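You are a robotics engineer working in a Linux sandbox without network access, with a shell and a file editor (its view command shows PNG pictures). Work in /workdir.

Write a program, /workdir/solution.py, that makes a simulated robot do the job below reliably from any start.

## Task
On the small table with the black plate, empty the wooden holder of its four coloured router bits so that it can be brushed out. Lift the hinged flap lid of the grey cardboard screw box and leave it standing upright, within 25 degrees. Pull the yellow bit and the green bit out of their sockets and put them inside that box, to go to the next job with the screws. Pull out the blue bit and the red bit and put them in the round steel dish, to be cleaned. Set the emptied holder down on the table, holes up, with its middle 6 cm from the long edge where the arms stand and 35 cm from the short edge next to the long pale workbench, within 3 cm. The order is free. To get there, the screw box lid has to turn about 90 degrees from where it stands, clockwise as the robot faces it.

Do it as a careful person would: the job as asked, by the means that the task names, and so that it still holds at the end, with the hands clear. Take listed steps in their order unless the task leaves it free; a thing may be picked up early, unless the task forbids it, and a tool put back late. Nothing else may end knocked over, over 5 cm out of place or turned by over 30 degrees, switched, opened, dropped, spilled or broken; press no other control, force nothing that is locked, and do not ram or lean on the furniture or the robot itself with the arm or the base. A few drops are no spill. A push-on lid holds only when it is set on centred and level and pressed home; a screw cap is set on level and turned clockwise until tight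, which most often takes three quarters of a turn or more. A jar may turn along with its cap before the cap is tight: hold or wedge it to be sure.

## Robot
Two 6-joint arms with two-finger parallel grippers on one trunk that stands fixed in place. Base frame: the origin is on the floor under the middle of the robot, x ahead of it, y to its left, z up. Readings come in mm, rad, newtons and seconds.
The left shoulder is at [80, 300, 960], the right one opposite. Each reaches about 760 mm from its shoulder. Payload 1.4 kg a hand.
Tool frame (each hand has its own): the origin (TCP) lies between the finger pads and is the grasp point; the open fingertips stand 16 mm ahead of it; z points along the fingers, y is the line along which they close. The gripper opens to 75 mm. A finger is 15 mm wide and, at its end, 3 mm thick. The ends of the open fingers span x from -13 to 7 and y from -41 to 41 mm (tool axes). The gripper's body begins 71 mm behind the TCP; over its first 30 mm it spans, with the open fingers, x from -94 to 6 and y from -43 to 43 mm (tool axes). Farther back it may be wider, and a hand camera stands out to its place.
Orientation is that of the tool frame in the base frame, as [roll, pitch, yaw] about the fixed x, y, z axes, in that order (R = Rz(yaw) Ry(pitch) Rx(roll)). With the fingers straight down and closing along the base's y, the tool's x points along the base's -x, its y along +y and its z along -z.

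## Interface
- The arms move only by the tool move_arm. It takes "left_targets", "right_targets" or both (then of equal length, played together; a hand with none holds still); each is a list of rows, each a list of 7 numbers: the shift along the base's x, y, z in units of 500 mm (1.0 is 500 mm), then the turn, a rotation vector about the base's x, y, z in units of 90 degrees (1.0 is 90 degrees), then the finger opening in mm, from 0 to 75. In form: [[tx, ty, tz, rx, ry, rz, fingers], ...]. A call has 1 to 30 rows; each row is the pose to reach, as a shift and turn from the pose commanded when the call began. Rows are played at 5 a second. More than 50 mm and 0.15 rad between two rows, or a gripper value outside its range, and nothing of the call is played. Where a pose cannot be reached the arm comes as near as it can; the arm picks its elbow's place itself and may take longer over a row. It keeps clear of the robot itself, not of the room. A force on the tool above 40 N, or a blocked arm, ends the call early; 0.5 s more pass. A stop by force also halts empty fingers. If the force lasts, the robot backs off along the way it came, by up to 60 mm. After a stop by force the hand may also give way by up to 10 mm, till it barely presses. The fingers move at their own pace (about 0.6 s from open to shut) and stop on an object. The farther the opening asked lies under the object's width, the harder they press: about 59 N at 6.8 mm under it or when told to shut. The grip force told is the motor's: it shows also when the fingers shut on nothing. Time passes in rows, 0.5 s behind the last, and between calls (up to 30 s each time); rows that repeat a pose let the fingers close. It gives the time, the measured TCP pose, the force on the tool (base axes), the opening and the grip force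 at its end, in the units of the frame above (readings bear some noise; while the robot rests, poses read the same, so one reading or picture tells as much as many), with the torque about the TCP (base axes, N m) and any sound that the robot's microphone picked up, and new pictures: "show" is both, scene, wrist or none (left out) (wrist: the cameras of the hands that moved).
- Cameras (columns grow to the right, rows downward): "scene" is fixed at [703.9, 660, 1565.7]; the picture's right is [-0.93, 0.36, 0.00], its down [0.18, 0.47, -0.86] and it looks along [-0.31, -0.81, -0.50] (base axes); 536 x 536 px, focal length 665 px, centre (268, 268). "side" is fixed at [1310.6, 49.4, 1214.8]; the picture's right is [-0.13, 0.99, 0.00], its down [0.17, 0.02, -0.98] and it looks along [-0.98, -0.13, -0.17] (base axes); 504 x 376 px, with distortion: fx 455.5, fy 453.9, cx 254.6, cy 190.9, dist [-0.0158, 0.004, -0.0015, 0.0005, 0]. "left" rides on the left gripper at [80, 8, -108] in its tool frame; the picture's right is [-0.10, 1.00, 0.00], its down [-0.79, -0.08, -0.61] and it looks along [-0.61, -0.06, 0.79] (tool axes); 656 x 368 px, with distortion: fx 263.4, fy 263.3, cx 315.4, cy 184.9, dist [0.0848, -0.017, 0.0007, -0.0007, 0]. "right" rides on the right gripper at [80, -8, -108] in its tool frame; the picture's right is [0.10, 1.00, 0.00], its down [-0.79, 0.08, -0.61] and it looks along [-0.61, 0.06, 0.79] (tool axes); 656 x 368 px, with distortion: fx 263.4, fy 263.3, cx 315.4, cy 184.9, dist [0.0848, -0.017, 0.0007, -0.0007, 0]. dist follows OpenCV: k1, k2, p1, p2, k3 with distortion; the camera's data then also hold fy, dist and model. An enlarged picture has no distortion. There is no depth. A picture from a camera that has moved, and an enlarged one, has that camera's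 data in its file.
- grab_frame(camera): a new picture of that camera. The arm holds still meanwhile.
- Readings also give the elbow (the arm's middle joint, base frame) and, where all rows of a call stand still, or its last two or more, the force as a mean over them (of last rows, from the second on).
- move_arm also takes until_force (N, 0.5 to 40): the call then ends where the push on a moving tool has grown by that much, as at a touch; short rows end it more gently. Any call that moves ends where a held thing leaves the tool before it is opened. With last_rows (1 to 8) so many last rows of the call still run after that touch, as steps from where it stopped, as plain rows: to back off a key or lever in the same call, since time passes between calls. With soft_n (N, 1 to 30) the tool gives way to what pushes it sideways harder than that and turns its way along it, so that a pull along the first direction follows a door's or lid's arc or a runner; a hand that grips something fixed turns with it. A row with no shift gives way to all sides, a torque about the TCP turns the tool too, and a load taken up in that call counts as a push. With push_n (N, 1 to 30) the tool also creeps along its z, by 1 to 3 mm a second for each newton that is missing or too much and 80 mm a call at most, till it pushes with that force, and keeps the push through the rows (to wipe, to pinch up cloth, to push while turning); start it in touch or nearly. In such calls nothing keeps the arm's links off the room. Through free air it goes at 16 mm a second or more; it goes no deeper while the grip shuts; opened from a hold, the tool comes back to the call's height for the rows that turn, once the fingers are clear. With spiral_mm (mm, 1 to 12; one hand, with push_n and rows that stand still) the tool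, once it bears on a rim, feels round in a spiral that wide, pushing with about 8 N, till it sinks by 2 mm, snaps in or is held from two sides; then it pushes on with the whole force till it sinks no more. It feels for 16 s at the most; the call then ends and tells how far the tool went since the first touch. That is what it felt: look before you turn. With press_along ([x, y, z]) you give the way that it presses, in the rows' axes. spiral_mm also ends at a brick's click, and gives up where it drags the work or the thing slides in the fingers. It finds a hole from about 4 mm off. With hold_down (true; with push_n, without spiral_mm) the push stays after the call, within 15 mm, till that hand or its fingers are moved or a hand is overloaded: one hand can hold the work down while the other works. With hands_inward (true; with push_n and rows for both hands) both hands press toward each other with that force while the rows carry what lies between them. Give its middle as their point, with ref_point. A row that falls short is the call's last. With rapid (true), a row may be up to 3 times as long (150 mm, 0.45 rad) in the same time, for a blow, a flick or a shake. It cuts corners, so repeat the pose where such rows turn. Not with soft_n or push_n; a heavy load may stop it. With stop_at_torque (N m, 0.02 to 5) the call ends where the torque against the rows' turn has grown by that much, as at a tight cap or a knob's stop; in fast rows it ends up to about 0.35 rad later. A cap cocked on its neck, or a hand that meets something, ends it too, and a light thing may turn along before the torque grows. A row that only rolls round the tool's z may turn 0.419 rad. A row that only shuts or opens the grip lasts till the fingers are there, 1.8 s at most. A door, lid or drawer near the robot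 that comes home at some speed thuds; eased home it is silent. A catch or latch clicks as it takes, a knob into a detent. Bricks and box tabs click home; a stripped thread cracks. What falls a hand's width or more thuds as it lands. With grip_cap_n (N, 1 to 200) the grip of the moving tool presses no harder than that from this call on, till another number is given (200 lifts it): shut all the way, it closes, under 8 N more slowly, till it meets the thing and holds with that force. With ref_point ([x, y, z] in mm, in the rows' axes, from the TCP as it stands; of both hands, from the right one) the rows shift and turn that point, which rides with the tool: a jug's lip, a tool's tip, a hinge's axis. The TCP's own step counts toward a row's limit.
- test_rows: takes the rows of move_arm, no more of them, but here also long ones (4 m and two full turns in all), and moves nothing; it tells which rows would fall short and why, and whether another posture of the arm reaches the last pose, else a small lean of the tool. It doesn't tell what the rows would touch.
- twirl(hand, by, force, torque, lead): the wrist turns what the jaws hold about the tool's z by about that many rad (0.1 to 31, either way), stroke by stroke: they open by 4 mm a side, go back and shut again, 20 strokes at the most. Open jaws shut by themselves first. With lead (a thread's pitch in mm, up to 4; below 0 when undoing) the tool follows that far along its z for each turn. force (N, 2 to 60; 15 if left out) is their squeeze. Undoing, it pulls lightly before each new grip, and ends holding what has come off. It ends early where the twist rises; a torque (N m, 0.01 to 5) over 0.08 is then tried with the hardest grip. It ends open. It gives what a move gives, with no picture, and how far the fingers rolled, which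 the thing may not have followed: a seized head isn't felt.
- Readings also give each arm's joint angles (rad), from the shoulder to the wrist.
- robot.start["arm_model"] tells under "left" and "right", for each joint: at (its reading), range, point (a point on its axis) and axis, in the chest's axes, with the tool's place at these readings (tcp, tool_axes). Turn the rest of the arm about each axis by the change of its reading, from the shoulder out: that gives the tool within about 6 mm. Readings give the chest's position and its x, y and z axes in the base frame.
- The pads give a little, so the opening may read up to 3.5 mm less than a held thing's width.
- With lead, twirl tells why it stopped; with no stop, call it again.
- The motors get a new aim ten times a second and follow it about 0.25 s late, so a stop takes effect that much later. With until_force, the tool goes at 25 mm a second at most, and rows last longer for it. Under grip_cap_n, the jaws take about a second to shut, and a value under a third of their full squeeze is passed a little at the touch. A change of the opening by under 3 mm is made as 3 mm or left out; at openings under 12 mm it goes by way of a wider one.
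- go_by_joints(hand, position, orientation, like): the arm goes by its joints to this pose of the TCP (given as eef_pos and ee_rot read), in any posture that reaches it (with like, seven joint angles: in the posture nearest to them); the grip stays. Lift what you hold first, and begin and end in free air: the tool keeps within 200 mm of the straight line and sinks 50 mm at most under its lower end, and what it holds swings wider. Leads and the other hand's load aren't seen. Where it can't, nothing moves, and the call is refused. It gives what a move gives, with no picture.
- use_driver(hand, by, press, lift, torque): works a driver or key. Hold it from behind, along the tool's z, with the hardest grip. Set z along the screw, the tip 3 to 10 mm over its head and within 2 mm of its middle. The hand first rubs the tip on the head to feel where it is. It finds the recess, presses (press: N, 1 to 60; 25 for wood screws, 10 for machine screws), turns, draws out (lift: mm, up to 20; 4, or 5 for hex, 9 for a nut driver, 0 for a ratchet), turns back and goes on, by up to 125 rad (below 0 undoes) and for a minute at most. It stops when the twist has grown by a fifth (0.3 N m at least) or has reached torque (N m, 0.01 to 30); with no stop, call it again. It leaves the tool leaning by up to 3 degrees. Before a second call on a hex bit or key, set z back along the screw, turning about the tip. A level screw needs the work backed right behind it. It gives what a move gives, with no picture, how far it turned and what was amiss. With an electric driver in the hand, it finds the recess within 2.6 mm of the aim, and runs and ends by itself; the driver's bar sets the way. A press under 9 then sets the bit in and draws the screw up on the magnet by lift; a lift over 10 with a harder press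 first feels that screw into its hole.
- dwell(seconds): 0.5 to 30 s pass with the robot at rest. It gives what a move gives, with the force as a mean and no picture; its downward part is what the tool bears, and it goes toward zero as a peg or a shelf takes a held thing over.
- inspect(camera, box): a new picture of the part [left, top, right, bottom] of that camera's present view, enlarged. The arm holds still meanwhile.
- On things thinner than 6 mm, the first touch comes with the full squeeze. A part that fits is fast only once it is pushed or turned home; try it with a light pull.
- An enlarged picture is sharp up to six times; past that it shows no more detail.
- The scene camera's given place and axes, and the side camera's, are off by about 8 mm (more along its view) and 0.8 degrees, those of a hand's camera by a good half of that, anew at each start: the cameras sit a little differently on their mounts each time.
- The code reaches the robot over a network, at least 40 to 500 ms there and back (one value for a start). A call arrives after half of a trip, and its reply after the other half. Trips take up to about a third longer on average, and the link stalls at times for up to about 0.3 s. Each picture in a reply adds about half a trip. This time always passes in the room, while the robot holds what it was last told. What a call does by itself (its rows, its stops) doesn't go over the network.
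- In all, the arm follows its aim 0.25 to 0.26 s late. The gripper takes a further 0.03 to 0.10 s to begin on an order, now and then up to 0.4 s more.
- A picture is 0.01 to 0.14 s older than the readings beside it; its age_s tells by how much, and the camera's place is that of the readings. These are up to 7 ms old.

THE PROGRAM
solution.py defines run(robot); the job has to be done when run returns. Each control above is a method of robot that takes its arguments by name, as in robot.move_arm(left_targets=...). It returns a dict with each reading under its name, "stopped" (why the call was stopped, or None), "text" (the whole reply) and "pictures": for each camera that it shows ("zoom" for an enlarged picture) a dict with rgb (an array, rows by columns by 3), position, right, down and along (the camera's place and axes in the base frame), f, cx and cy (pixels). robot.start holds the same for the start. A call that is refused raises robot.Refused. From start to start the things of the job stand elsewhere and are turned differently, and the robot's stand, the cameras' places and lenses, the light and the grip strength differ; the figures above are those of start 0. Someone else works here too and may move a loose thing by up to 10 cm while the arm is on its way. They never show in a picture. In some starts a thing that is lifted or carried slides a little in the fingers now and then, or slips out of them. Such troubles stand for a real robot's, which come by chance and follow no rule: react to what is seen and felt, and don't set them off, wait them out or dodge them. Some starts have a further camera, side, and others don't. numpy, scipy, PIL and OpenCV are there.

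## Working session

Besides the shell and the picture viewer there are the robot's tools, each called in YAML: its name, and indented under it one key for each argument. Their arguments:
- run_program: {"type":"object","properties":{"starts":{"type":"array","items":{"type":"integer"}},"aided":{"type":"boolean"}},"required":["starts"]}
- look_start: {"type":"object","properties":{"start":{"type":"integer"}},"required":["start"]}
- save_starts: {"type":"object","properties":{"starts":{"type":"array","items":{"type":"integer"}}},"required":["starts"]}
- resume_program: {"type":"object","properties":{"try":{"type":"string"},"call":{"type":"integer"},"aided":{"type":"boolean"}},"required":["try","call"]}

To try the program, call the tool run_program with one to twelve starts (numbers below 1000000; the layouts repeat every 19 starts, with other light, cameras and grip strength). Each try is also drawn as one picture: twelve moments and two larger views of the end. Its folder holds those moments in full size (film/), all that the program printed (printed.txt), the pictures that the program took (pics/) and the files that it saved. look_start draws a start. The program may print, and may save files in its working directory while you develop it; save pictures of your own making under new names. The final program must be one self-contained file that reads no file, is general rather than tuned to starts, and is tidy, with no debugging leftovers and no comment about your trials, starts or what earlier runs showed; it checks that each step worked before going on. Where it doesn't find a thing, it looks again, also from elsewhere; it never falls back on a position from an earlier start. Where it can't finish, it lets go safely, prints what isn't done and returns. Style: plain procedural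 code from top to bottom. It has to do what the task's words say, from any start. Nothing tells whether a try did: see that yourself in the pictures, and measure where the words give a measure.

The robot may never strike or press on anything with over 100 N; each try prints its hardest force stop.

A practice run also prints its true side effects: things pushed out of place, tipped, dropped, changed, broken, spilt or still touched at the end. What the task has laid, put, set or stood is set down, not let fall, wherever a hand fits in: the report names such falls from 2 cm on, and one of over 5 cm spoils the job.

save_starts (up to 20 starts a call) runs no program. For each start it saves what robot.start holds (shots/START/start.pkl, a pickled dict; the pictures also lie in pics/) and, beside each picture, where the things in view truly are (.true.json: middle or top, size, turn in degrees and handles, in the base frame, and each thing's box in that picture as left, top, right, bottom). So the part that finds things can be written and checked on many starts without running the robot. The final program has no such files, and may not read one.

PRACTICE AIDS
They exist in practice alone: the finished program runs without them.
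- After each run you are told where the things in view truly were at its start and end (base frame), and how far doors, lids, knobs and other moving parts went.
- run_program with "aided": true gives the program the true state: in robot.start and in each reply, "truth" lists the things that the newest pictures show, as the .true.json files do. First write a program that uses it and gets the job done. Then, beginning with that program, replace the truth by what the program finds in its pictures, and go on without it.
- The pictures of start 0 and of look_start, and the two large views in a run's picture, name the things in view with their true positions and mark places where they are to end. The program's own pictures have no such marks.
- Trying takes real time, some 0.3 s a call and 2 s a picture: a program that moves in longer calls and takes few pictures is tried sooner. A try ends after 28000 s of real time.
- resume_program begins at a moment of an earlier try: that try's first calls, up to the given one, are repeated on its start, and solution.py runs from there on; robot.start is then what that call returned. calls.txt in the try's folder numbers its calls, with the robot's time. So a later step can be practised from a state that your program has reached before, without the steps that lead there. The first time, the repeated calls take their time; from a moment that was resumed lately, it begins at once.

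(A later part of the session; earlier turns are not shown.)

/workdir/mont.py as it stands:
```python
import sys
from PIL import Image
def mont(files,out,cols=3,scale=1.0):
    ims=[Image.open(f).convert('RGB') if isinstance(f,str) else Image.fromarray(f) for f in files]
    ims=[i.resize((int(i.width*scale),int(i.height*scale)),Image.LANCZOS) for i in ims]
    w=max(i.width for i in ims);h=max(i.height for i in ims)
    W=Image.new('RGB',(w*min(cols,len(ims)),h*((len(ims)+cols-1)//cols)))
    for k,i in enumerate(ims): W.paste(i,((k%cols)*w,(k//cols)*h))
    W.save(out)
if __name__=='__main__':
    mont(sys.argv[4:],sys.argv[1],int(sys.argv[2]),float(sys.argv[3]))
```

```bash
cd /workdir && cat src/g_job.py dev.py fake.py ev.py lg.sh
```

```text
# ---------------------------------------------------------------- the job

STEPS = {"red": "the red bit into the dish", "blue": "the blue bit into the dish",
         "lid": "the lid upright", "green": "the green bit into the box",
         "yellow": "the yellow bit into the box", "holder": "the holder to its place"}
LID_TOLERANCE = np.radians(14)
HOLDER_TOLERANCE = 18


def wake_arms(robot, world):
    """Draws both arms back from the table's edge, to where they wait while the other works."""
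    arms = []
    for hand in SIDE:
        arm = {"hand": hand, "first base": world["table"], "base": world["table"], "offsets": np.zeros(6),
               "sag": np.zeros(6), "sightings": [], "load": (), "opening": 75}
        note(arm, robot.start)
        arm["command"] = arm["target"] = arm["joints"]
        arm["mount"], arm["mount match"] = find_mount(robot.start["pictures"][hand], arm)
        follow(robot, arm, [shifted(tool_pose(arm), [-50, 0, 70])], 25)
        arm["home"] = arm["target"]
        arms.append(arm)
    for arm, other in zip(arms, arms[::-1]):
        arm["neighbour"] = moved(tool_pose(other), [block((-140, 110), (-65, 65), (-260, 20))])
    return arms


def park(robot, arm, world):
    if np.abs(arm["target"] - arm["home"]).max() > 0.01:
        travel(robot, arm, world, arm["home"])


def bring_in(robot, arms, arm, world):
    """Gives an arm the table to itself; the first time, its hand sees the table from well above."""
    for other in arms:
        if other is not arm:
            park(robot, other, world)
    for _ in range(3):
        if not arm["sightings"]:
            look_at(robot, arm, world, [170, 350 + 130 * SIDE[arm["hand"]], 0])
    if not arm["sightings"]:
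        raise Trouble(f"the {arm['hand']} hand's camera does not make out the table")


def make_sure(robot, arms, world):
    """Confirms the places of the things that have been missed or newly found."""
    arm = loaded(arms) or arms[0]
    for name in sorted(world["unsure"] - {*arm["load"][:1]}):
        if name in world["unsure"]:
            bring_in(robot, arms, arm, world)
            confirm(robot, arm, world, name)


def outline(arm, world):
    """The corners of all things on the table, and of what a hand holds."""
    solids = obstacles(world, arm["load"][:1])
    if arm["load"]:
        solids += moved(arm["load"][1], SHAPES[arm["load"][0]]["solids"])
    return np.concatenate([corners for corners, _ in solids])


def approach(robot, arms, world, make_plan):
    """Plans a move and goes to its start; looks on the way, and plans anew if things have changed."""
    doubts = []
    for _ in range(7):
        make_sure(robot, arms, world)
        plan = make_plan()
        if plan is None:
            raise Trouble("there is no way to reach it")
        arm, name = plan["arm"], plan["thing"]
        thing = "holder" if name in world["socketed"] else name
        way, before = np.linalg.inv(pose_of(world, name)) @ plan["way"], outline(arm, world)
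        bring_in(robot, arms, arm, world)
        viewpoint = plan_close_view(arm, world, plan["way"][plan["key"]])
        for arrived in (False, True):
            if arrived:
                go_to_start(robot, plan, world)
            elif viewpoint is not None:
                travel(robot, arm, world, viewpoint)
            if thing not in look(robot, arm, world)[1] and not arrived and thing != "table":
                world["unsure"].add(thing)
            doubts += world["unsure"]
            world["unsure"] = {each for each in world["unsure"] if doubts.count(each) <= 2}
            plan["way"] = pose_of(world, name) @ way
            drift = np.linalg.norm(outline(arm, world) - before, axis=1).max()
            if world["unsure"] or drift > 7 or reach(arm, plan["way"])[1].min() < 0.01:
                break
        else:
            return plan
    raise Trouble("what is seen does not settle")


def go_to_start(robot, plan, world):
    arm = plan["arm"]
    if not arm["load"]:
        set_fingers(robot, arm, plan["opening"])
    travel(robot, arm, world, reach(arm, plan["way"][0])[0])
    settle(robot, arm, 4)


def take_up(robot, arms, world, name, plan_use):
    """Grips a bit or the holder in a way that suits what plan_use plans, and lifts it."""
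    plan = approach(robot, arms, world, lambda: plan_taking(arms, world, name, plan_use))
    arm, way = plan["arm"], plan["way"]
    follow(robot, arm, way[:3])
    settle(robot, arm, 1.5)
    set_fingers(robot, arm, 0)
    if not (41 if name == "holder" else 10) - 2 < arm["gap"] < width_of(name) + 4:
        set_fingers(robot, arm, plan["opening"])
        follow(robot, arm, way[1::-1])
        raise Trouble(f"the grip missed {called(name)}")
    arm["load"] = name, squared(name, np.linalg.inv(tool_pose(arm)) @ pose_of(world, name))
    if name in world["socketed"]:
        world["socketed"].remove(name)
    elif name in BITS:
        del world["places"][name]
    follow(robot, arm, way[3:])
    look(robot, arm, world)


def let_go(robot, plan, world):
    """Lowers what a hand holds along a plan's way, opens the fingers and draws them away."""
    arm, way = plan["arm"], plan["way"]
    name, grip = arm["load"]
    follow(robot, arm, way)
    if tool_pose(arm)[2, 3] > way[-1, 2, 3] + 3:
        follow(robot, arm, [lifted(way[-1], way[-1, 2, 3] - tool_pose(arm)[2, 3])])
    arm["load"] = ()
    if name == "holder":
        pose = tool_pose(arm) @ grip
        world["places"][name] = np.array([*pose[:2, 3], np.arctan2(pose[1, 0], pose[0, 0])])
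    set_fingers(robot, arm, plan["opening"])
    follow(robot, arm, way[-2::-1])


def holder_in_place(world):
    return np.hypot(*(world["places"]["holder"][:2] - HOLDER_GOAL)) < HOLDER_TOLERANCE


def lid_upright(world):
    return abs(world["places"]["box"][3] - UPRIGHT) < LID_TOLERANCE


def loaded(arms):
    return next((arm for arm in arms if arm["load"]), None)


def at_hand(world, colour):
    return colour in world["socketed"] or colour in world["places"]


def carry(robot, arms, world, name):
    """Takes a bit to the dish or the box, or the holder to its place, and sees that it is there."""
    def make_plan():
        if name in BITS and BITS[name]["goal"] == "box" and not lid_upright(world):
            world["done"].discard("lid")
            raise Trouble("the lid no longer stands upright")
        return plan_put(arm, world, *arm["load"])

    if not loaded(arms):
        take_up(robot, arms, world, name, plan_put)
    arm = loaded(arms)
    let_go(robot, approach(robot, arms, world, make_plan), world)
    view, seen = look(robot, arm, world)
    if name == "holder":
        if name not in seen:
            confirm(robot, arm, world, name)
        if not holder_in_place(world):
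            raise Trouble("the holder stands beside its place")
    elif view is None or not shows_in_goal(view, world, name):
        if find_bit(robot, arm, world, name, world["places"][BITS[name]["goal"]][:2]):
            return
        print(f"{called(name)} was let go in the {BITS[name]['goal']} and is nowhere else to be seen")
    world["done"].add(name)


def check_lid(robot, arm, world):
    for _ in range(3):
        view, seen = look_at(robot, arm, world, apply(pose_of(world, "box"), [-35, 0, 85]))
        if view is not None and (fit_lid(view, world) or {"box", "lid"} <= seen):
            return
    find(robot, arm, world, "box")


def stand_lid(robot, arms, world):
    """Hooks under the lid's edge and swings it up, or back if it is too far open.

    Where the box faces away so that no finger fits under the edge, the shank of a bit that is to
    go into the box reaches round instead.
    """
    def make_plan():
        if loaded(arms):
            return plan_shank_push(loaded(arms), world, *loaded(arms)["load"])
        return plan_finger_push(arms[0], world) or plan_finger_push(arms[1], world)

    if not loaded(arms) and (make_plan() or {"merit": -np.inf})["merit"] < -18:
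        for colour in ("green", "yellow"):
            if at_hand(world, colour) and plan_taking(arms, world, colour, plan_shank_push):
                take_up(robot, arms, world, colour, plan_shank_push)
                break
    plan = approach(robot, arms, world, make_plan)
    arm, way = plan["arm"], plan["way"]
    follow(robot, arm, way[:2], 7)
    settle(robot, arm, 2)
    world["places"]["box"] = np.append(world["places"]["box"][:3], UPRIGHT)
    follow(robot, arm, way[2:], 8)
    check_lid(robot, arm, world)
    if not lid_upright(world):
        raise Trouble(f"the lid stands at {np.degrees(world['places']['box'][3]):.0f} degrees")
    world["done"].add("lid")


def recover(robot, arms, world, step):
    """After a step has gone wrong: draws clear, and finds out where things are now."""
    arm = max(arms, key=lambda arm: np.abs(arm["target"] - arm["home"]).max())
    near, unsure = np.clip(tool_pose(arm)[:2, 3], 60, TABLE - 60), {step, *arm["load"][:1]}
    note(arm, robot.dwell(seconds=2))
    if arm["gap"] < 6:
        arm["load"] = ()
    elif not arm["load"] and arm["opening"] == 0:
        set_fingers(robot, arm, min(arm["gap"] + 12, 75))
    _, seen = look_at(robot, arm, world, [*near, 20])
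    for name in unsure - {*arm["load"][:1]}:
        if name == "lid":
            check_lid(robot, arm, world)
        elif name in BITS and not find_bit(robot, arm, world, name, near):
            print(f"{called(name)} is nowhere to be seen")
        elif name == "holder" and name not in seen:
            confirm(robot, arm, world, name)


def set_aside(robot, arms, world):
    """Puts down what a hand still holds: a bit in the dish if it can, else on the table."""
    arm = loaded(arms)
    if arm:
        make_sure(robot, arms, world)
        name, grip = arm["load"]
        if name == "holder":
            plan = plan_standing(arm, world, grip, grid(range(50, 251, 50), range(100, 551, 50)))
        else:
            plan = plan_laying(arm, world, name, grip, "dish") or plan_laying(arm, world, name, grip, "table")
        if plan is None:
            raise Trouble(f"there is no room to put {called(name)} down")
        go_to_start(robot, plan, world)
        let_go(robot, plan, world)
        recover(robot, arms, world, name)


def can_begin(arms, world, step):
    if step in world["done"]:
        return False
    if step not in BITS:
        return step == "lid" or not world["socketed"]
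    held = any(arm["load"][:1] == (step,) for arm in arms)
    return (held or at_hand(world, step)) and (BITS[step]["goal"] == "dish" or "lid" in world["done"])


def work(robot, arms, world):
    """Does the first step that can begin, again and again; each gets a few tries."""
    tries = dict.fromkeys(STEPS, 4)
    while step := next((step for step in STEPS if tries[step] and can_begin(arms, world, step)), None):
        tries[step] -= 1
        try:
            if loaded(arms) and loaded(arms)["load"][0] not in (("green", "yellow") if step == "lid" else [step]):
                set_aside(robot, arms, world)
            if step == "lid":
                stand_lid(robot, arms, world)
            else:
                carry(robot, arms, world, step)
        except (Trouble, robot.Refused) as trouble:
            print(f"{STEPS[step]}: {trouble}")
            recover(robot, arms, world, step)


def review(robot, arms, world):
    """Sees from above whether the lid still stands and the holder is still in its place."""
    arm = arms[0]
    set_aside(robot, arms, world)
    bring_in(robot, arms, arm, world)
    check_lid(robot, arm, world)
    confirm(robot, arm, world, "holder")
    world["done"] -= {"lid", "holder"}
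    if lid_upright(world):
        world["done"].add("lid")
    if holder_in_place(world) and not world["socketed"]:
        world["done"].add("holder")


def run(robot):
    world, arms = {"done": set()}, []
    try:
        world = survey(robot)
        arms = wake_arms(robot, world)
        make_sure(robot, arms, world)
        for _ in range(3):
            work(robot, arms, world)
            review(robot, arms, world)
            if len(world["done"]) == len(STEPS):
                break
    except (Trouble, robot.Refused) as trouble:
        print(f"giving up: {trouble}")
    try:
        set_aside(robot, arms, world)
        for arm in arms:
            park(robot, arm, world)
    except (Trouble, robot.Refused) as trouble:
        print(f"the arms could not be drawn back: {trouble}")
    undone = [text for step, text in STEPS.items() if step not in world["done"]]
    print("not done: " + "; ".join(undone) if undone else "all done")


# ---- development hooks
import pickle, time, traceback, builtins
np.set_printoptions(precision=1, suppress=True, linewidth=220)
_log = open('log.txt', 'w'); _rec = []; _state = {'truth': {}, 't': 0, 'n': 0}
def L(*a): builtins.print('%6.1f' % _state['t'], '#%d' % _state['n'], *a, file=_log, flush=True)
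def print(*a): L('PRINT', *a); builtins.print(*a)
_NAMES = {'flush trim router bit': 'green', 'cove router bit': 'yellow', 'dovetail router bit': 'blue', 'straight router bit': 'red', 'router bit holder': 'holder', 'screw box': 'box', 'screw box lid': 'lid', 'steel parts dish': 'dish'}
def _truth(o):
    for t in o.get('truth') or []:
        if t['name'] == 'router table front edge': _state['O'] = np.array(t['top']) - [40, 350, 0]
        if t['name'] in _NAMES:
            n = _NAMES[t['name']]; old = _state['truth'].get(n); _state['truth'][n] = t
            key = lambda t: (t.get('centre'), t.get('yaw'), t.get('tilt'), t.get('now'))
            if old and key(old) != key(t): L('   truth', n, np.array(t['centre']) - _state.get('O', 0), 'yaw', t.get('yaw'), 'tilt', t.get('tilt'), 'now', t.get('now'))
class _Robot:
    def __init__(s, r): s.r = r; s.start = r.start; s.Refused = r.Refused; _truth(r.start)
    def __getattr__(s, name):
        def call(**kw):
            o = getattr(s.r, name)(**kw); _state['n'] += 1; _state['t'] = o.get('t', _state['t']); _state['o'] = o
            extra = [l for l in o['text'].split('\n') if l.strip() and not l.startswith(('left_', 'right_', 'chest', 't:', 'right joints', 'left joints'))]
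            if name == 'move_arm' and (extra or o['stopped']): L('   !!', o['stopped'], extra)
            _truth(o)
            if kw.get('camera') in SIDE: _state['pic'] = o['pictures']
            return o
        return call
def _q(arm, pose):
    q = reach(arm, pose)[0]; return 'p%.0f s%.0f r%.0f' % (180 - np.degrees(q[1:4].sum()), np.degrees(q[4]) - 90, np.degrees(q[5]))
def _wrap(name, after):
    f = globals()[name]
    def g(*a, **k):
        pre = _state['pre'] = (tool_pose(a[1]), pickle.dumps((a[1], {k: v for k, v in a[2].items() if k != 'scene'}))) if name == 'look' else None
        t0 = time.process_time(); r = f(*a, **k); after(r, a, pre, time.process_time() - t0); return r
    globals()[name] = g
def _errs(world):
    T = _state['truth']; O = _state.get('O'); out = []
    for n, p in world['places'].items():
        out.append('%s %s' % (n, np.r_[p[:2], np.degrees(p[2:4])] if n not in T or O is None else np.r_[p[:2] - (np.array(T[n]['centre']) - O)[:2], np.degrees(p[2:4])]))
    return ' '.join(out)
def _look(r, a, pre, dt):
    view, seen = r; arm = a[1]; now = tool_pose(arm)
    if view is not None: now = view['pose'] @ np.linalg.inv(arm['mount'])
    L('look', arm['hand'], 'at', now[:3, 3], 'surprise', (now - pre[0])[:3, 3], np.degrees(turn_between(pre[0], now)), 'FAILED' if view is None else ''.join(sorted(n[0] for n in seen)), '?' + ','.join(a[2]['unsure']) if a[2]['unsure'] else '', ' || '.join(_state.pop('regs')), _errs(a[2]))
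    _rec.append({'n': _state['n'], 'picture': _state['pic'], 'before': pre[1], 'pose': now @ arm['mount'], 'tool': now, 'joints': arm['joints'], 'places': {k: v.copy() for k, v in a[2]['places'].items()}, 'truth': dict(_state['truth']), 'O': _state.get('O'), 'ok': view is not None})
_wrap('register', lambda r, a, p, dt: _state.setdefault('regs', []).append('%.2f: ' % r[0] + ' '.join('%s%.2f/%d' % (n[0], *q) for n, q in r[3].items())))
def _drive(tag):
    def h(r, a, pre, dt):
        arm = a[1]; o = _state['o']
        L(' ', tag, arm['hand'], tool_pose(arm)[:3, 3], 'err', (tool_pose(arm) - pose_at(arm, arm['target']))[:3, 3], 'gap', arm['gap'], 'F', o.get(arm['hand'] + '_contact_force'))
    return h
_wrap('look', _look)
for _n in ('follow', 'settle', 'set_fingers', 'travel'): _wrap(_n, _drive(_n))
def _plan(p): return p and '%s %s %.1f %s' % (p['arm']['hand'], p['thing'], p['merit'], _q(p['arm'], p['way'][p['key']]))
_wrap('plan_taking', lambda r, a, p, dt: L('plan_taking', _plan(r), '%.0fs' % dt))
_wrap('find_in', lambda r, a, p, dt: L('find_in', a[2], 'f%.0f' % a[0]['f'], r, _errs(a[1]), '%.0fs' % dt))
_wrap('fit_lid', lambda r, a, p, dt: L('fit_lid', r, '%.1f' % np.degrees(a[1]['places']['box'][3]), 'true', _state['truth'].get('lid', {}).get('now')))
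_wrap('find_mount', lambda r, a, p, dt: L('mount', r[0][:3, 3], '%.2f' % r[1]))
_wrap('approach', lambda r, a, p, dt: L('approach', _plan(r)))
_wrap('shows_in_goal', lambda r, a, p, dt: L('in_goal', a[2], r))
_wrap('shows_in_socket', lambda r, a, p, dt: L('in_socket', a[2], r))
_wrap('find_grip', lambda r, a, p, dt: np.abs(r - a[2]).max() > 2.5 and L('find_grip', a[1], (r - a[2])[:3, 3], np.degrees(turn_between(a[2], r))))
_plays = []
_wrap('play', lambda r, a, p, dt: _plays.append((a[1]['hand'], np.array(a[2]), a[1]['target'], a[1]['joints'], a[1]['load'][:1], _state['o'][a[1]['hand'] + '_eef_pos'], _state['o'][a[1]['hand'] + '_ee_rot'])))
_run = run
def run(robot):
    try: _run(_Robot(robot))
    except Exception: L(traceback.format_exc()); raise
    finally: pickle.dump(_rec, open('rec.pkl', 'wb')); pickle.dump(_plays, open('plays.pkl', 'wb'))


# ---- injected troubles (development only)
_F = {'rng': None, 'drop': {}, 'moves': set(), 'count': 0}
_run2 = run
def run(robot):
    rng = _F['rng'] = np.random.default_rng(int(robot.start['pictures']['scene']['rgb'].sum()))
    _F['drop'] = {n: int(rng.integers(4, 26)) for n in rng.choice([*BITS, 'holder'], N_DROPS, replace=False)}
    _F['moves'] = set(rng.choice(11, N_MOVES, replace=False))
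    L('PRINT fakes', _F['drop'], sorted(map(int, _F['moves'])))
    _run2(robot)
class _Dropper:
    def __init__(s, robot, arm): s.robot, s.arm = robot, arm
    def move_arm(s, **kw):
        (key, rows), = kw.items(); name = s.arm['load'][0]; k = _F['drop'][name]
        if k >= len(rows): _F['drop'][name] -= len(rows); return s.robot.move_arm(**kw)
        del _F['drop'][name]; L('PRINT FAKE DROP', name)
        here = rows[k][:6]; gap = min(s.arm['gap'] + 12, 75)
        first = rows[:k + 1] + [here + [gap]] * 3
        s.robot.move_arm(**{key: first[-30:]})
        base = Rotation.from_rotvec(np.array(here[3:]) * np.pi / 2)
        rest = [[*(np.array(r[:3]) - here[:3]), *((Rotation.from_rotvec(np.array(r[3:6]) * np.pi / 2) * base.inv()).as_rotvec() / (np.pi / 2)), 0] for r in rows[k:]]
        return s.robot.move_arm(**{key: [[float(x) for x in r] for r in rest + [rest[-1]] * 5]})
_play = play
def play(robot, arm, commands):
    _play(_Dropper(robot, arm) if arm['load'] and arm['load'][0] in _F['drop'] else robot, arm, commands)
_approach = approach
def approach(robot, arms, world, make_plan):
    k = _F['count']; _F['count'] += 1; rng = _F['rng']; todo = [k in _F['moves']]
    def plan():
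        if todo[0]:
            todo[0] = False; p = make_plan(); name = p and ('holder' if p['thing'] in world['socketed'] else p['thing'])
            if name in world['places']:
                old = world['places'][name]; others = obstacles(without(world, [name])) + CLUTTER
                for _ in range(200):
                    new = old.copy(); new[:2] += rng.uniform(25, 100) * level(np.array(rng.uniform(0, 6.3)))[:2]; new[2] += rng.uniform(-0.3, 0.3)
                    world['places'][name] = new
                    pts = np.concatenate([c for c, _ in obstacles(without(world, {*world['places']} - {name}))])
                    if pts[:, :2].min() > 0 and distances(pts, np.zeros(len(pts)), others, 50).min() > 15 and distances(np.concatenate([c for c, _ in others]), np.zeros(1), obstacles(without(world, {*world['places']} - {name})), 50).min() > 15:
                        p = make_plan()
                        if p: L('PRINT FAKE MOVE', name, (old - new)[:2]); return p
                world['places'][name] = old
        return make_plan()
    return _approach(robot, arms, world, plan)
"""Events of runs: prints, doubts, slides and jumps of box, dish and holder."""
import sys,re,glob,numpy as np
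for d in sorted(glob.glob('runs/%s_start*'%sys.argv[1]),key=lambda d:int(d.split('start')[1])):
    out=[];last={};loaded=False
    for l in open(d+'/log.txt'):
        m=re.match(r'\s*([\d.]+) #(\d+)\s+(.*)',l)
        if not m:
            out.append(l.strip());continue
        n,t=m[2],re.sub(r'\s+',' ',m[3])
        if t.startswith('truth'):
            k=t.split()[1];p=np.array(re.search(r'\[(.*?)\]',t)[1].split(),float)
            if k in('box','dish','holder') and k in last and 3<np.linalg.norm(p-last[k]) and (k!='holder' or max(p[2],last[k][2])<17): out.append('#%s %s moved %s'%(n,k,(p-last[k]).round()))
            last[k]=p
        elif t.startswith('PRINT') and 'all done' not in t: out.append('#%s %s'%(n,t[6:110]))
        elif t.startswith('find_grip'):
            v=np.array(re.search(r'\[(.*?)\]',t)[1].split(),float)
            if np.linalg.norm(v)>5: out.append('#%s %s'%(n,t))
        elif t.startswith('look') and 'FAILED' in t: out.append('#%s lookFAIL'%n)
        elif t.startswith('look') and '?' in t and int(n)>13: out.append('#%s %s'%(n,re.search(r'\?\S+',t)[0]))
        elif t.startswith('find_in') and int(n)>8: out.append('#%s %s'%(n,' '.join(t.split()[:4])))
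    print(d[5:],'; '.join(out)[:int(sys.argv[2]) if len(sys.argv)>2 else 700])
#!/bin/bash
# usage: lg.sh rundir [width]  -> log without motion and truth lines
grep -v -E '^\s*[0-9.]+ #[0-9]+ +(follow|settle|set_fingers|travel|truth|!! None)' runs/$1/log.txt | sed -E 's/ dish \[.*//; s/ +/ /g; s/surprise//; s/look right at/L/; s/look left at/LL/' | cut -c1-${2:-200}
```

```bash
cd /workdir && python ev.py 017 1500; ./lg.sh 017_start5 170 | sed -n 1,140p
```

```text
017_start0 #0 fakes {np.str_('blue'): 18, np.str_('green'): 8} []; #45 FAKE DROP blue; #47 the blue bit into the dish: the right hand has lost its hold; #77 FAKE DROP green; #79 the green bit into the box: the right hand has lost its hold; #84 find_in green f263 True; #134 ?dish; #142 ?dish
017_start3 #0 fakes {np.str_('red'): 11, np.str_('yellow'): 17} []; #23 FAKE DROP red; #25 the red bit into the dish: the right hand has lost its hold; #30 find_in red f263 True; #89 lookFAIL; #98 the lid upright: the lid stands at -0 degrees; #134 FAKE DROP yellow; #136 the yellow bit into the box: the right hand has lost its hold; #141 find_in yellow f263 False; #143 find_in yellow f263 False; #145 find_in yellow f263 False; #147 find_in yellow f263 False; #149 find_in yellow f263 False; #151 find_in yellow f263 False; #153 find_in yellow f263 False; #154 find_in yellow f554 False; #154 the yellow bit is nowhere to be seen; #188 not done: the yellow bit into the box
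017_start5 #0 fakes {np.str_('red'): 13, np.str_('yellow'): 14} []; #27 FAKE DROP red; #29 the red bit into the dish: the left hand has lost its hold; #37 ?holder; #43 ?holder; #49 ?holder; #52 ?holder; #56 the red bit into the dish: the grip missed the red bit; #59 ?holder; #61 find_in red f263 True; #61 the red bit into the dish: there is no way to reach it; #66 find_in red f263 False; #68 find_in red f263 True; #68 the red bit into the dish: there is no way to reach it; #73 find_in red f263 True; #137 FAKE DROP yellow; #139 the yellow bit into the box: the right hand has lost its hold; #144 find_in yellow f263 True; #148 ?yellow; #148 find_in yellow f263 True; #166 the yellow bit into the box: the grip missed the yellow bit; #169 ?yellow; #171 find_in yellow f263 False; #173 find_in yellow f263 False; #175 find_in yellow f263 False; #177 find_in yellow f263 True; #181 ?box,yellow; #181 find_in yellow f263 True; #183 ?yellow; #184 find_in yellow f585 False; #186 ?box,yellow; #186 find_in yellow f263 True; #188 ?yellow; #188 find_in yellow f263 False; #189 find_in yellow f585 False; #191 ?yellow; #191 find_in yellow f263 False; #193 ?yellow; #193 find_in yellow f263 False; #195 find_in yellow f263 True; #209 holder moved [-5.  0.  0.]; #211 the yellow bit into the box: the grip missed the yellow bit; #214 ?yellow; #216 find_in yellow f263 True; #220 ?box; #221 ?yellow; #234 the yellow bit into the box: the grip missed the yellow bit; #237 ?yellow; #239 find_in yellow f263 False; #241 f
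017_start8 #0 fakes {np.str_('green'): 6, np.str_('yellow'): 5} []; #17 ?box; #26 ?box; #39 ?box; #57 ?box; #65 ?box; #73 ?box; #77 ?box; #111 FAKE DROP green; #113 the green bit into the box: the right hand has lost its hold; #145 FAKE DROP yellow; #146 holder moved [-3. -1.  0.]; #147 the yellow bit into the box: the right hand has lost its hold
017_start13 #0 fakes {np.str_('blue'): 22, np.str_('yellow'): 23} []; #48 FAKE DROP blue; #50 the blue bit into the dish: the right hand has lost its hold; #66 the lid upright: the lid stands at -0 degrees; #108 FAKE DROP yellow; #110 the yellow bit into the box: the right hand has lost its hold
017_start16 #0 fakes {np.str_('green'): 17, np.str_('holder'): 22} []; #19 ?box; #25 ?box; #31 ?box; #34 ?box; #39 ?box; #43 ?box; #60 ?box; #66 ?box; #81 ?box; #115 FAKE DROP green; #117 the green bit into the box: the right hand has lost its hold
 0.0 #0 PRINT fakes {np.str_('red'): 13, np.str_('yellow'): 14} []
 0.0 #2 find_in dish f585 True
 0.0 #4 find_in holder f585 True
 0.0 #6 find_in box f585 True
 0.0 #6 mount [ 76.8 -7.1 -98.7] 0.89
 6.6 #7 mount [ 81. 6.8 -110.3] 0.86
 11.8 #10 L [ 87.4 151.2 180.7]  [0.5 9.3 1.4] [-0.9 0.2 -0.6] bdhlt 0.71: t0.79/122 d0.71/77 h0.70/97 b0.66/150 l0.72/67
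 13.9 #12 L [122.1 9.9 172.6]  [-0.3 2.8 -0.5] [0.3 0.3 0.1] blt 0.68: t0.76/84 b0.63/109 l0.67/63
 13.9 #12 plan_taking left red -2.2 p54 s-44 r-27 2s
 23.7 #15 LL [112.7 460.4 149.4]  [-3. 5.4 11.8] [ 0.8 -2.5 -1.6] dt 0.76: t0.83/128 d0.61/43
 27.9 #17 LL [125.9 224.9 82.6]  [2.8 0.5 0.4] [ 0.5 -0.3 0.1] bht 0.62: t0.72/78 h0.53/63 b0.61/106 l0.36/20
 32.6 #22 LL [122.8 232. 84. ]  [0.9 0.2 0.2] [ 0. 0.1 -0. ] bht 0.62: t0.71/79 h0.54/68 b0.61/106 l0.33/20
 32.6 #22 approach left red -2.2 p53 s-45 r-24
 39.0 #27 LL [130.8 196.3 100. ]  [ 0.8 -1.1 -1.1] [ 0.2 -0. -0.5] bhlt 0.60: t0.66/44 h0.51/46 b0.62/118 l0.52/29
 39.0 #27 PRINT FAKE DROP red
 46.1 #29 PRINT the red bit into the dish: the left hand has lost its hold
 51.7 #32 LL [105.4 337.6 188.5]  [ 0.7 2.5 -2.9] [-0.3 -0.7 0.3] bdhlt 0.71: t0.80/142 d0.67/54 h0.55/35 b0.68/80 l0.64/33
 53.0 #34 LL [105.1 335.6 190.2]  [ 0.4 1. -0.9] [ 0.2 -0.3 0.4] bdhlt 0.71: t0.79/146 d0.66/52 h0.55/36 b0.69/81 l0.66/34
 53.0 #34 in_socket red True
 53.0 #34 plan_taking left red -2.2 p52 s-45 r-24 2s
 61.5 #37 LL [110.1 267.6 92. ]  [-1.5 -0.7 1.8] [0.3 0.4 0.3] bdt ?holder 0.56: t0.71/71 d0.47/26 h0.46/72 b0.55/108 l0.32/21 || 0.54: t0.60/98 h0.48/71 b0.55/108 l0.34/
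 70.9 #40 L [ 57.9 147.7 181.3]  [ 0.5 -1.9 3.1] [-0.2 -0.6 -0.2] bdhlt 0.71: t0.85/149 d0.65/39 h0.64/129 b0.66/85 l0.70/38
 70.9 #40 plan_taking left red -2.2 p52 s-45 r-24 2s
 81.2 #43 LL [112.5 268.9 89.4]  [-0.3 0.5 0.3] [ 0.1 -0. 0.1] bdt ?holder 0.58: t0.72/72 d0.62/26 h0.45/68 b0.57/105 l0.41/20 || 0.53: t0.53/99 h0.48/69 b0.58/106 l0.41/
 91.7 #46 L [ 68.2 152.5 181.6]  [-0.6 1.2 0.3] [ 0. -0.4 0.2] dht 0.70: t0.77/179 d0.71/70 h0.61/128
 91.7 #46 plan_taking left red -2.2 p53 s-45 r-24 2s
 103.1 #49 LL [112.6 268. 87. ]  [ 0.3 -0.1 0.4] [ 0. -0.1 0. ] bdt ?holder 0.58: t0.73/72 d0.61/26 h0.46/67 b0.57/106 l0.41/20 || 0.54: t0.57/99 h0.46/66 b0.57/106 l0.42
 106.5 #52 LL [118.8 233.2 81. ]  [ 0.1 0.4 -0.4] [0.2 0.1 0. ] bt ?holder 0.57: t0.72/78 h0.40/64 b0.58/107 l0.35/20 || 0.60: t0.61/99 b0.60/107 l0.36/20 || 0.55: t0.69/
 106.5 #52 approach left red -2.2 p53 s-45 r-23
 114.1 #56 PRINT the red bit into the dish: the grip missed the red bit
 120.8 #59 LL [ 41.5 249. 150.5]  [-1.5 -3.7 -2.4] [ 0.2 0. -0.3] blt ?holder 0.62: t0.78/85 h0.49/115 b0.65/182 l0.64/85 || 0.66: t0.69/101 b0.65/182 l0.66/85 || 0.58: t
 122.6 #61 LL [ 26.5 270.1 194.4]  [0.2 0.4 0.2] [-0.3 -0. 0. ] bhlt 0.64: t0.77/105 h0.54/111 b0.63/177 l0.66/80
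 122.6 #61 in_socket red False
 122.6 #61 in_goal red False
 122.6 #61 find_in red f263 True
 122.6 #61 plan_taking None 2s
 122.6 #61 PRINT the red bit into the dish: there is no way to reach it
 128.8 #64 LL [ 2.2 276.5 157.7]  [ 1.6 -1. 0.4] [ 0. 0.2 -0.1] bhlt 0.65: t0.80/82 h0.57/146 b0.65/213 l0.69/99
 130.1 #66 LL [ 2.1 275.4 158.8]  [ 0.6 -1.2 0.7] [ 0. 0. -0.1] bhlt 0.64: t0.78/83 h0.57/145 b0.65/212 l0.70/99
 130.1 #66 in_socket red False
 130.1 #66 in_goal red False
 130.1 #66 find_in red f263 False
 131.9 #68 LL [ 68.9 291.6 160.6]  [-2.6 -1. -0.4] [-0.2 -0.1 -0.2] bdhlt 0.66: t0.81/116 d0.60/34 h0.53/69 b0.63/191 l0.66/89
 131.9 #68 in_socket red False
 131.9 #68 in_goal red False
 131.9 #68 find_in red f263 True
 131.9 #68 plan_taking None 1s
 131.9 #68 PRINT the red bit into the dish: there is no way to reach it
 137.4 #71 LL [ 12.7 292.9 159.8]  [ 1.4 0.2 -0.7] [-0. -0.1 0.1] bhlrt 0.65: t0.80/103 h0.56/143 b0.65/206 r0.64/28 l0.68/95
 138.7 #73 LL [ 10. 296.5 158.6]  [ 0.8 0.1 -0. ] [-0.1 -0.1 0. ] bhlt 0.65: t0.80/102 h0.55/144 b0.65/209 l0.68/96
 138.7 #73 in_socket red False
 138.7 #73 in_goal red False
 138.7 #73 find_in red f263 True
 138.7 #73 plan_taking right blue -1.6 p20 s-16 r-35 1s
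 149.2 #76 L [108.8 124.8 133.9]  [-0.5 -0.2 -0.5] [-0.2 0.2 -0.3] bdhlrt 0.72: t0.78/195 d0.69/54 h0.66/98 b0.68/72 r0.69/20 l0.68/51
 151.9 #79 L [119.2 141.7 105.8]  [0.3 0. 0.1] [-0.2 0.1 0.1] bdhlt 0.72: t0.81/178 d0.61/39 h0.66/91 b0.65/48 l0.63/29
 151.9 #79 approach right blue -1.6 p21 s-16 r-35
 160.5 #86 find_grip blue [-1.9 -0. 2.8] [ 0. -2.9 0. ]
 160.5 #86 L [124.4 155.5 107.6]  [-0.7 2.1 0.5] [ 0.1 -0.1 0.1] bdhrt 0.74: t0.82/180 d0.63/35 h0.66/73 b0.65/32 r0.78/24
 164.7 #88 L [219.8 290.6 73.8]  [-2.4 -2.3 -0.8] [-0.4 0.6 0.4] drt 0.68: t0.71/77 d0.66/51 r0.69/31
 166.2 #90 find_grip blue [ 1.9 -0. 4.6] [ 0. 0. -0.]
 166.2 #90 L [247.3 311.5 94.1]  [-0.2 0.3 1.3] [-0. -0. -0.7] dt 0.63: t0.58/40 d0.70/57
 166.2 #90 approach right dish -10.0 p65 s-4 r19
 173.0 #95 L [249.4 313.3 91.7]  [-0.6 1.4 -1. ] [-0.2 0.5 -0.1] dt 0.62: t0.60/41 d0.66/63
 173.0 #95 in_goal blue True
 181.0 #97 L [152.7 58.5 106.8]  [2.4 1. 0.5] [ 0. -0.5 0.7] bhl 0.63: h0.63/44 b0.65/124 l0.64/47
 183.7 #100 L [179. 53.4 97.6]  [ 0.4 -0. 0.8] [-0.1 0.2 -0.5] bhl 0.61: h0.57/30 b0.63/109 l0.58/46
 183.7 #100 approach right box -0.5 p90 s0 r90
 196.0 #105 L [204.2 24.2 202.4]  [ 1.4 -0.8 -0.4] [ 0.8 -0.1 0.3] bhlt 0.65: t0.75/47 h0.68/29 b0.62/132 l0.64/49
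 196.0 #105 fit_lid True 90.1 true 91.0
 196.0 #105 plan_taking right green -0.8 p14 s-22 r-56 1s
 204.1 #108 L [126.6 78.6 111.5]  [ 0.3 -1.2 0.5] [-0.4 -0.5 -0.1] bdhlt 0.70: t0.82/167 d0.61/41 h0.69/87 b0.56/88 l0.57/30
 207.0 #111 L [122. 76.6 107.7]  [-0.4 1.7 0. ] [-0. -0.1 0.1] bdhlrt 0.71: t0.85/138 d0.56/31 h0.67/79 b0.58/88 r0.73/20 l0.59/27
 207.0 #111 approach right green -0.8 p14 s-23 r-56
 215.4 #118 L [126.2 90.5 109.7]  [-0.5 0.6 0.3] [-0.1 -0.1 0.1] bdhrt 0.72: t0.84/142 d0.57/31 h0.65/69 b0.62/65 r0.73/25
 219.7 #120 L [229.1 40.2 134.2]  [-2.6 -0.7 -0.4] [ 0.2 0.1 -0.3] bhlt 0.69: t0.67/101 h0.72/73 b0.71/164 l0.69/45
 223.0 #124 L [254.9 57.1 105.3]  [ 0.7 -2.3 -1.7] [ 0.1 0.3 -0.2] bhlt 0.69: t0.60/73 h0.69/31 b0.74/152 l0.65/49
 223.0 #124 approach right box -4.5 p55 s-26 r-101
 229.2 #128 L [257.6 57.8 115.1]  [ 0.2 -1. 0.6] [-0. -0.3 -0.2] bdhlt 0.68: t0.64/77 d0.61/43 h0.67/29 b0.74/160 l0.65/49
 229.2 #128 in_goal green True
 229.2 #128 plan_taking right yellow -4.0 p52 s21 r16 1s
 235.3 #130 L [ 58.4 125.2 96.2]  [ 0.8 -0. 0.9] [0.2 0.1 0.7] bdhlrt 0.67: t0.75/109 d0.69/65 h0.68/112 b0.59/115 r0.66/24 l0.70/38
 238.6 #133 L [ 92.7 126.5 85.4]  [-0.8 1.2 -0.2] [0. 0.1 0.4] bdhlrt 0.66: t0.73/82 d0.68/66 h0.67/110 b0.60/108 r0.67/20 l0.69/39
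 238.6 #133 approach right yellow -4.0 p52 s22 r17
 244.4 #137 L [123. 125.1 97. ]  [-0.9 -0.4 -0.9] [-0. 0.1 0.3] bdhlrt 0.66: t0.74/59 d0.68/67 h0.67/81 b0.60/131 r0.77/31 l0.64/39
 244.4 #137 PRINT FAKE DROP yellow
 252.1 #139 PRINT the yellow bit into the box: the right hand has lost its hold
 257.0 #142 L [164.9 31.3 171.3]  [ 0.2 0.9 -0.9] [ 0.3 -0.3 -0.2] bhlt 0.68: t0.76/72 h0.68/36 b0.65/141 l0.64/61
 258.9 #144 L [154. 82.2 170.1]  [ 0. -3.3 0.3] [ 0.6 -0.2 -0.1] bhlt 0.67: t0.69/65 h0.67/44 b0.67/174 l0.70/58
 258.9 #144 in_socket yellow False
 258.9 #144 in_goal yellow False
 258.9 #144 find_in yellow f263 True
 258.9 #144 plan_taking right yellow -4.1 p38 s15 r18 2s
 265.6 #146 L [131.9 138.4 78.8]  [ 1. -0.1 0.5] [-0.3 0.2 0.1] bdhlrt 0.67: t0.73/83 d0.63/66 h0.66/95 b0.65/135 r0.78/27 l0.70/33
 269.9 #148 L [135.1 90. 179.1]  [-0.9 2.1 0. ] [-0. -0.5 -0. ] bdhlrt ?yellow 0.68: t0.81/109 d0.59/23 h0.70/93 b0.64/128 r0.76/25 y0.41/24 l0.62/59 || 0.70: t0.80/112 h
 269.9 #148 find_in yellow f263 True
 272.5 #150 L [128.3 79.9 178.3]  [-0.5 1. -1.2] [-0. 0.1 0.1] bhlrty 0.69: t0.80/111 h0.70/92 b0.62/139 r0.77/22 y0.51/20 l0.61/63
 272.5 #150 plan_taking right yellow -8.9 p32 s13 r22 2s
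 278.3 #152 L [131.1 129.2 85.4]  [ 0.3 -1.9 1.3] [0.3 0.3 0.1] bdhrt 0.67: t0.74/87 d0.67/71 h0.66/93 b0.62/95 r0.78/28
 282.4 #154 L [127.4 81.7 179.3]  [ 0.3 1.5 -1. ] [ 0. -0.3 0. ] bdhlrty 0.70: t0.81/110 d0.60/20 h0.70/97 b0.67/137 r0.78/24 y0.50/21 l0.66/63
 282.4 #154 plan_taking right yellow -8.9 p31 s14 r23 2s
 288.4 #156 L [131. 130.1 85.1]  [-0.1 -1.4 0.8] [ 0.2 0.2 -0.1] bdhrt 0.66: t0.73/85 d0.66/71 h0.65/93 b0.59/93 r0.79/28
 291.3 #159 L [154.3 131. 61.1]  [-0.1 1.7 0.6] [-0. -0.1 0.2] bdhrt 0.67: t0.69/68 d0.69/55 h0.66/90 b0.63/93 r0.78/30
 291.3 #159 approach right yellow -8.9 p31 s14 r23
 302.1 #166 PRINT the yellow bit into the box: the grip missed the yellow bit
 308.4 #169 L [111.8 81.7 170.9]  [ 0.9 1.1 -0.6] [-0. 0. -0.1] bdhlrt ?yellow 0.70: t0.81/108 d0.60/24 h0.69/100 b0.67/153 r0.78/26 y0.42/20 l0.68/70 || 0.70: t0.80/111 
 310.6 #171 L [108.8 81. 169.5]  [-0.8 -0.6 -1.2] [-0. 0.1 0. ] bdhlrt 0.71: t0.81/109 d0.59/23 h0.69/101 b0.68/153 r0.79/27 l0.68/70
 310.6 #171 in_socket yellow False
 310.6 #171 in_goal yellow False
 310.6 #171 find_in yellow f263 False
 312.7 #173 L [ 85.7 62.7 170.3]  [0.7 1.2 0.3] [-0.1 -0. -0.1] bhlrt 0.69: t0.82/111 h0.69/97 b0.61/165 r0.80/23 l0.60/78
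 312.7 #173 in_socket yellow False
 312.7 #173 in_goal yellow False
 312.7 #173 find_in yellow f263 False
 315.4 #175 L [ 56.8 200.8 197.3]  [-0.3 -2.9 -1.4] [-0.2 -0.3 0.2] bdht 0.69: t0.73/165 d0.71/79 h0.62/55 b0.62/40
 315.4 #175 in_socket yellow False
 315.4 #175 in_goal yellow False
 315.4 #175 find_in yellow f263 False
 317.9 #177 L [188. 53.6 175.3]  [0.1 1.4 0.6] [ 0.3 0.2 -0. ] bhlt 0.64: t0.77/66 h0.68/38 b0.59/140 l0.66/59
 317.9 #177 in_socket yellow False
 317.9 #177 in_goal yellow False
 317.9 #177 find_in yellow f263 True
 317.9 #177 plan_taking right yellow -4.3 p24 s9 r22 2s
 324.6 #179 L [141. 137.1 92.8]  [-0.2 -0.7 1.1] [ 0.1 0.1 -0.4] bdhrt 0.66: t0.71/109 d0.65/77 h0.66/93 b0.59/95 r0.82/27
 328.4 #181 L [127.5 86.9 179.7]  [ 0.4 0.9 -1.5] [-0.2 -0.2 0.2] dhrt ?box,yellow 0.67: t0.81/105 d0.59/23 h0.70/98 b0.59/154 r0.78/26 y0.43/21 l0.64/61 || 0.67: t0.80/1
 328.4 #181 find_in yellow f263 True
 331.7 #183 L [ 57.6 135. 211.3]  [ 1.5 -0.9 1.3] [ 0.1 -0.2 -0.1] bdhlrt ?yellow 0.69: t0.76/107 d0.62/28 h0.70/114 b0.64/166 r0.82/26 l0.78/54
 331.7 #184 find_in yellow f585 False
 333.8 #186 L [128.4 86.6 170.5]  [0.4 1.1 1.3] [-0.2 0. -0.2] dhrt ?box,yellow 0.66: t0.80/106 d0.59/21 h0.70/95 b0.59/158 r0.76/25 y0.44/21 l0.65/64 || 0.67: t0.79/108 
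 333.8 #186 find_in yellow f263 True
 337.8 #188 L [ 29. 121.2 189.2]  [-1. -3. 0.2] [ 0.4 0.1 -0.2] bdhlrt ?yellow 0.70: t0.76/100 d0.63/24 h0.71/113 b0.68/178 r0.78/25 l0.78/75
 337.8 #188 find_in yellow f263 False
 337.8 #189 find_in yellow f585 False
 341.5 #191 L [111.3 136.8 171.2]  [ 0.9 1.3 -0. ] [-0. -0. 0.2] bdhlrt ?yellow 0.69: t0.77/106 d0.64/21 h0.70/103 b0.65/162 r0.73/23 l0.76/54
 341.5 #191 find_in yellow f263 False
 343.9 #193 L [ 67.2 111.5 172.4]  [0.4 0. 1.2] [ 0.2 -0.1 0.1] bhlrt ?yellow 0.71: t0.78/104 h0.69/100 b0.68/169 r0.76/21 l0.74/66
 343.9 #193 find_in yellow f263 False
 346.9 #195 L [190.9 53. 177. ]  [ 0.5 0.6 -1.3] [ 0.1 0.3 -0.1] bhlty 0.66: t0.77/65 h0.70/33 b0.64/137 y0.55/29 l0.69/59
 346.9 #195 find_in yellow f263 True
 349.6 #197 L [124.8 85.1 178.8]  [ 0.5 -1.6 0.8] [ 0.2 -0.2 -0.3] bdhlrt 0.70: t0.81/105 d0.63/25 h0.70/100 b0.62/155 r0.78/26 l0.69/63
```

```bash
cd /workdir && grep -E 'truth (yellow|red)' runs/017_start5/log.txt | sed -E 's/ +/ /g' | cut -c1-120 | sed -n 1,60p; ls runs/017_start5/pics | sed -n 30,60p | tr '\n' ' '; cat tv.py
```

```text
 37.4 #25 truth red [129. 193. 39.] yaw -90.0 tilt 0 now None
 39.0 #26 truth yellow [128. 129. 34.] yaw -49.0 tilt 0 now None
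 39.0 #26 truth red [127. 194. 83.] yaw -90.0 tilt 1 now None
 43.0 #28 truth red [140. 198. 37.] yaw -21.0 tilt 86 now None
 109.3 #53 truth red [139. 198. 37.] yaw -22.0 tilt 86 now None
 110.8 #54 truth yellow [128. 126. 34.] yaw -49.0 tilt 0 now None
 110.8 #54 truth red [141. 194. 37.] yaw -25.0 tilt 86 now None
 112.2 #55 truth red [231. 240. 8.] yaw 25.0 tilt 87 now None
 114.1 #56 truth red [247. 249. 8.] yaw -142.0 tilt 87 now None
 160.5 #85 truth yellow [127. 126. 34.] yaw -49.0 tilt 0 now None
 242.7 #135 truth yellow [127. 127. 35.] yaw -49.0 tilt 0 now None
 244.4 #136 truth yellow [126. 126. 82.] yaw -49.0 tilt 1 now None
 248.5 #138 truth yellow [160. 118. 9.] yaw 167.0 tilt 83 now None
 293.7 #160 truth yellow [162. 112. 7.] yaw 167.0 tilt 89 now None
 297.9 #164 truth yellow [164. 112. 6.] yaw -166.0 tilt 89 now None
 374.1 #209 truth yellow [162. 114. 6.] yaw -159.0 tilt 89 now None
 412.0 #228 truth yellow [166. 119. 8.] yaw -134.0 tilt 85 now None
 412.8 #229 truth yellow [166. 119. 8.] yaw -133.0 tilt 85 now None
 448.3 #251 truth yellow [187. 118. 8.] yaw -123.0 tilt 85 now None
 566.6 #326 truth yellow [188. 118. 9.] yaw -124.0 tilt 85 now None
 568.7 #327 truth yellow [187. 117. 49.] yaw -121.0 tilt 84 now None
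 574.3 #329 truth yellow [139. 80. 52.] yaw 157.0 tilt 44 now None
 579.2 #330 truth yellow [217. 85. 110.] yaw 107.0 tilt 65 now None
 580.7 #332 truth yellow [268. 67. 90.] yaw 107.0 tilt 65 now None
 581.5 #333 truth yellow [271. 68. 95.] yaw 108.0 tilt 65 now None
 584.3 #335 truth yellow [268. 68. 36.] yaw 108.0 tilt 65 now None
 585.7 #336 truth yellow [271. 64. 31.] yaw -129.0 tilt 99 now None
 587.8 #337 truth yellow [271. 62. 30.] yaw -116.0 tilt 100 now None
 590.3 #339 truth yellow [271. 62. 30.] yaw -115.0 tilt 100 now None
026_left.png 032_left.json 032_left.png 039_left.json 039_left.png 041_left.json 041_left.png 045_left.json 045_left.png 049_right.json 049_right.png 053_left.json 053_left.png 058_right.json 058_right.png 062_left.json 062_left.png 066_left.json 066_left.png 075_left.json 075_left.png 077_left.json 077_left.png 081_left.json 081_left.png 083_left.json 083_left.png 085_left.json 085_left.png 089_left.json 089_left.png import pickle,json,glob,sys,time
for f in sorted(glob.glob('src/*.py')): exec(compile(open(f).read(),f,'exec'))
from mont import mont
np.set_printoptions(precision=2,suppress=True,linewidth=200)
def start(s):
    T={}
    for f in glob.glob(f'shots/{s}/pics/*.true.json'):
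        for t in json.load(open(f))['things']: T[t['name']]=t
    return pickle.load(open(f'shots/{s}/start.pkl','rb')),T
def true_places(T,O=None):
    if O is None: O=np.array(T['router table front edge']['top'])-[40,350,0]
    g=lambda n:list(np.array(T[n]['centre'][:2])-O[:2]);P={}
    if 'screw box' in T: P['box']=np.array(g('screw box')+[np.radians(T['screw box']['yaw']-90),np.radians(T.get('screw box lid',{}).get('now',0))])
    if 'router bit holder' in T: P['holder']=np.array(g('router bit holder')+[np.radians(T['router bit holder']['yaw']+90)])
    if 'steel parts dish' in T: P['dish']=np.array(g('steel parts dish')+[0])
    return O,P
def torgb(view):
    l,a,b=np.moveaxis(view['image'],-1,0);g=l-(a-b)/3
    return np.clip(np.exp(np.dstack([g+a,g,g-b]))-12,0,255).astype('u1')
def draw(view,world,S=1,gamma=0.75):
    im=cv2.resize((255*(torgb(view)/255.)**gamma).astype('u1'),None,fx=S,fy=S,interpolation=cv2.INTER_CUBIC)
    pieces=[p for n in ['table',*world['places']] for p in parts(world,n)]
    pts,ch,w=template(view,pieces,obstacles(world))
    for u,c in zip(project(view,pts),ch):
        if c<DIRECTIONS: cv2.circle(im,tuple(int(x) for x in ((u+.5)*S-.5)*8),8,(0,255,255),-1,cv2.LINE_AA,3)
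    return im
from PIL import Image
def load(f):
    p=json.load(open(f+'.json'));p['rgb']=np.array(Image.open(f+'.png').convert('RGB'));return p
def readpose(o,hand):
    return frame(o[hand+'_eef_pos'],Rotation.from_euler('xyz',o[hand+'_ee_rot']).as_rotvec())
def drawE(view,E,S=1,gamma=0.6,r=6):
    im=cv2.resize((255*(torgb(view)/255.)**gamma).astype('u1'),None,fx=S,fy=S,interpolation=cv2.INTER_CUBIC)
    for u in project(view,E[:,:3]): cv2.circle(im,tuple(int(x) for x in ((u+.5)*S-.5)*8),r,(255,0,0),-1,cv2.LINE_AA,3)
    return im
def rec_view(r):
    arm,w=pickle.loads(r['before']);pic=r['picture'][arm['hand']]
    v=make_view(pic,arm['mount']);mask_out(v,hand_solids(arm['gap']))
    if arm['load']: mask_out(v,moved(arm['load'][1],SHAPES[arm['load'][0]]['solids']))
    v['pose']=r['pose'];T=r['truth'];O=r['O'];P={}
    if O is not None:
        g=lambda n:list(np.array(T[n]['centre'][:2])-O[:2])
        P['box']=np.array(g('box')+[np.radians(T['box']['yaw']-90),np.radians(T['lid']['now'])]);P['holder']=np.array(g('holder')+[np.radians(T['holder']['yaw']+90)]);P['dish']=np.array(g('dish')+[0])
        if arm['load'][:1]==('holder',): del P['holder']
    else: P=r['places']
    w=dict(w,places=P);balance(v,w)
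    return v,w,arm
```

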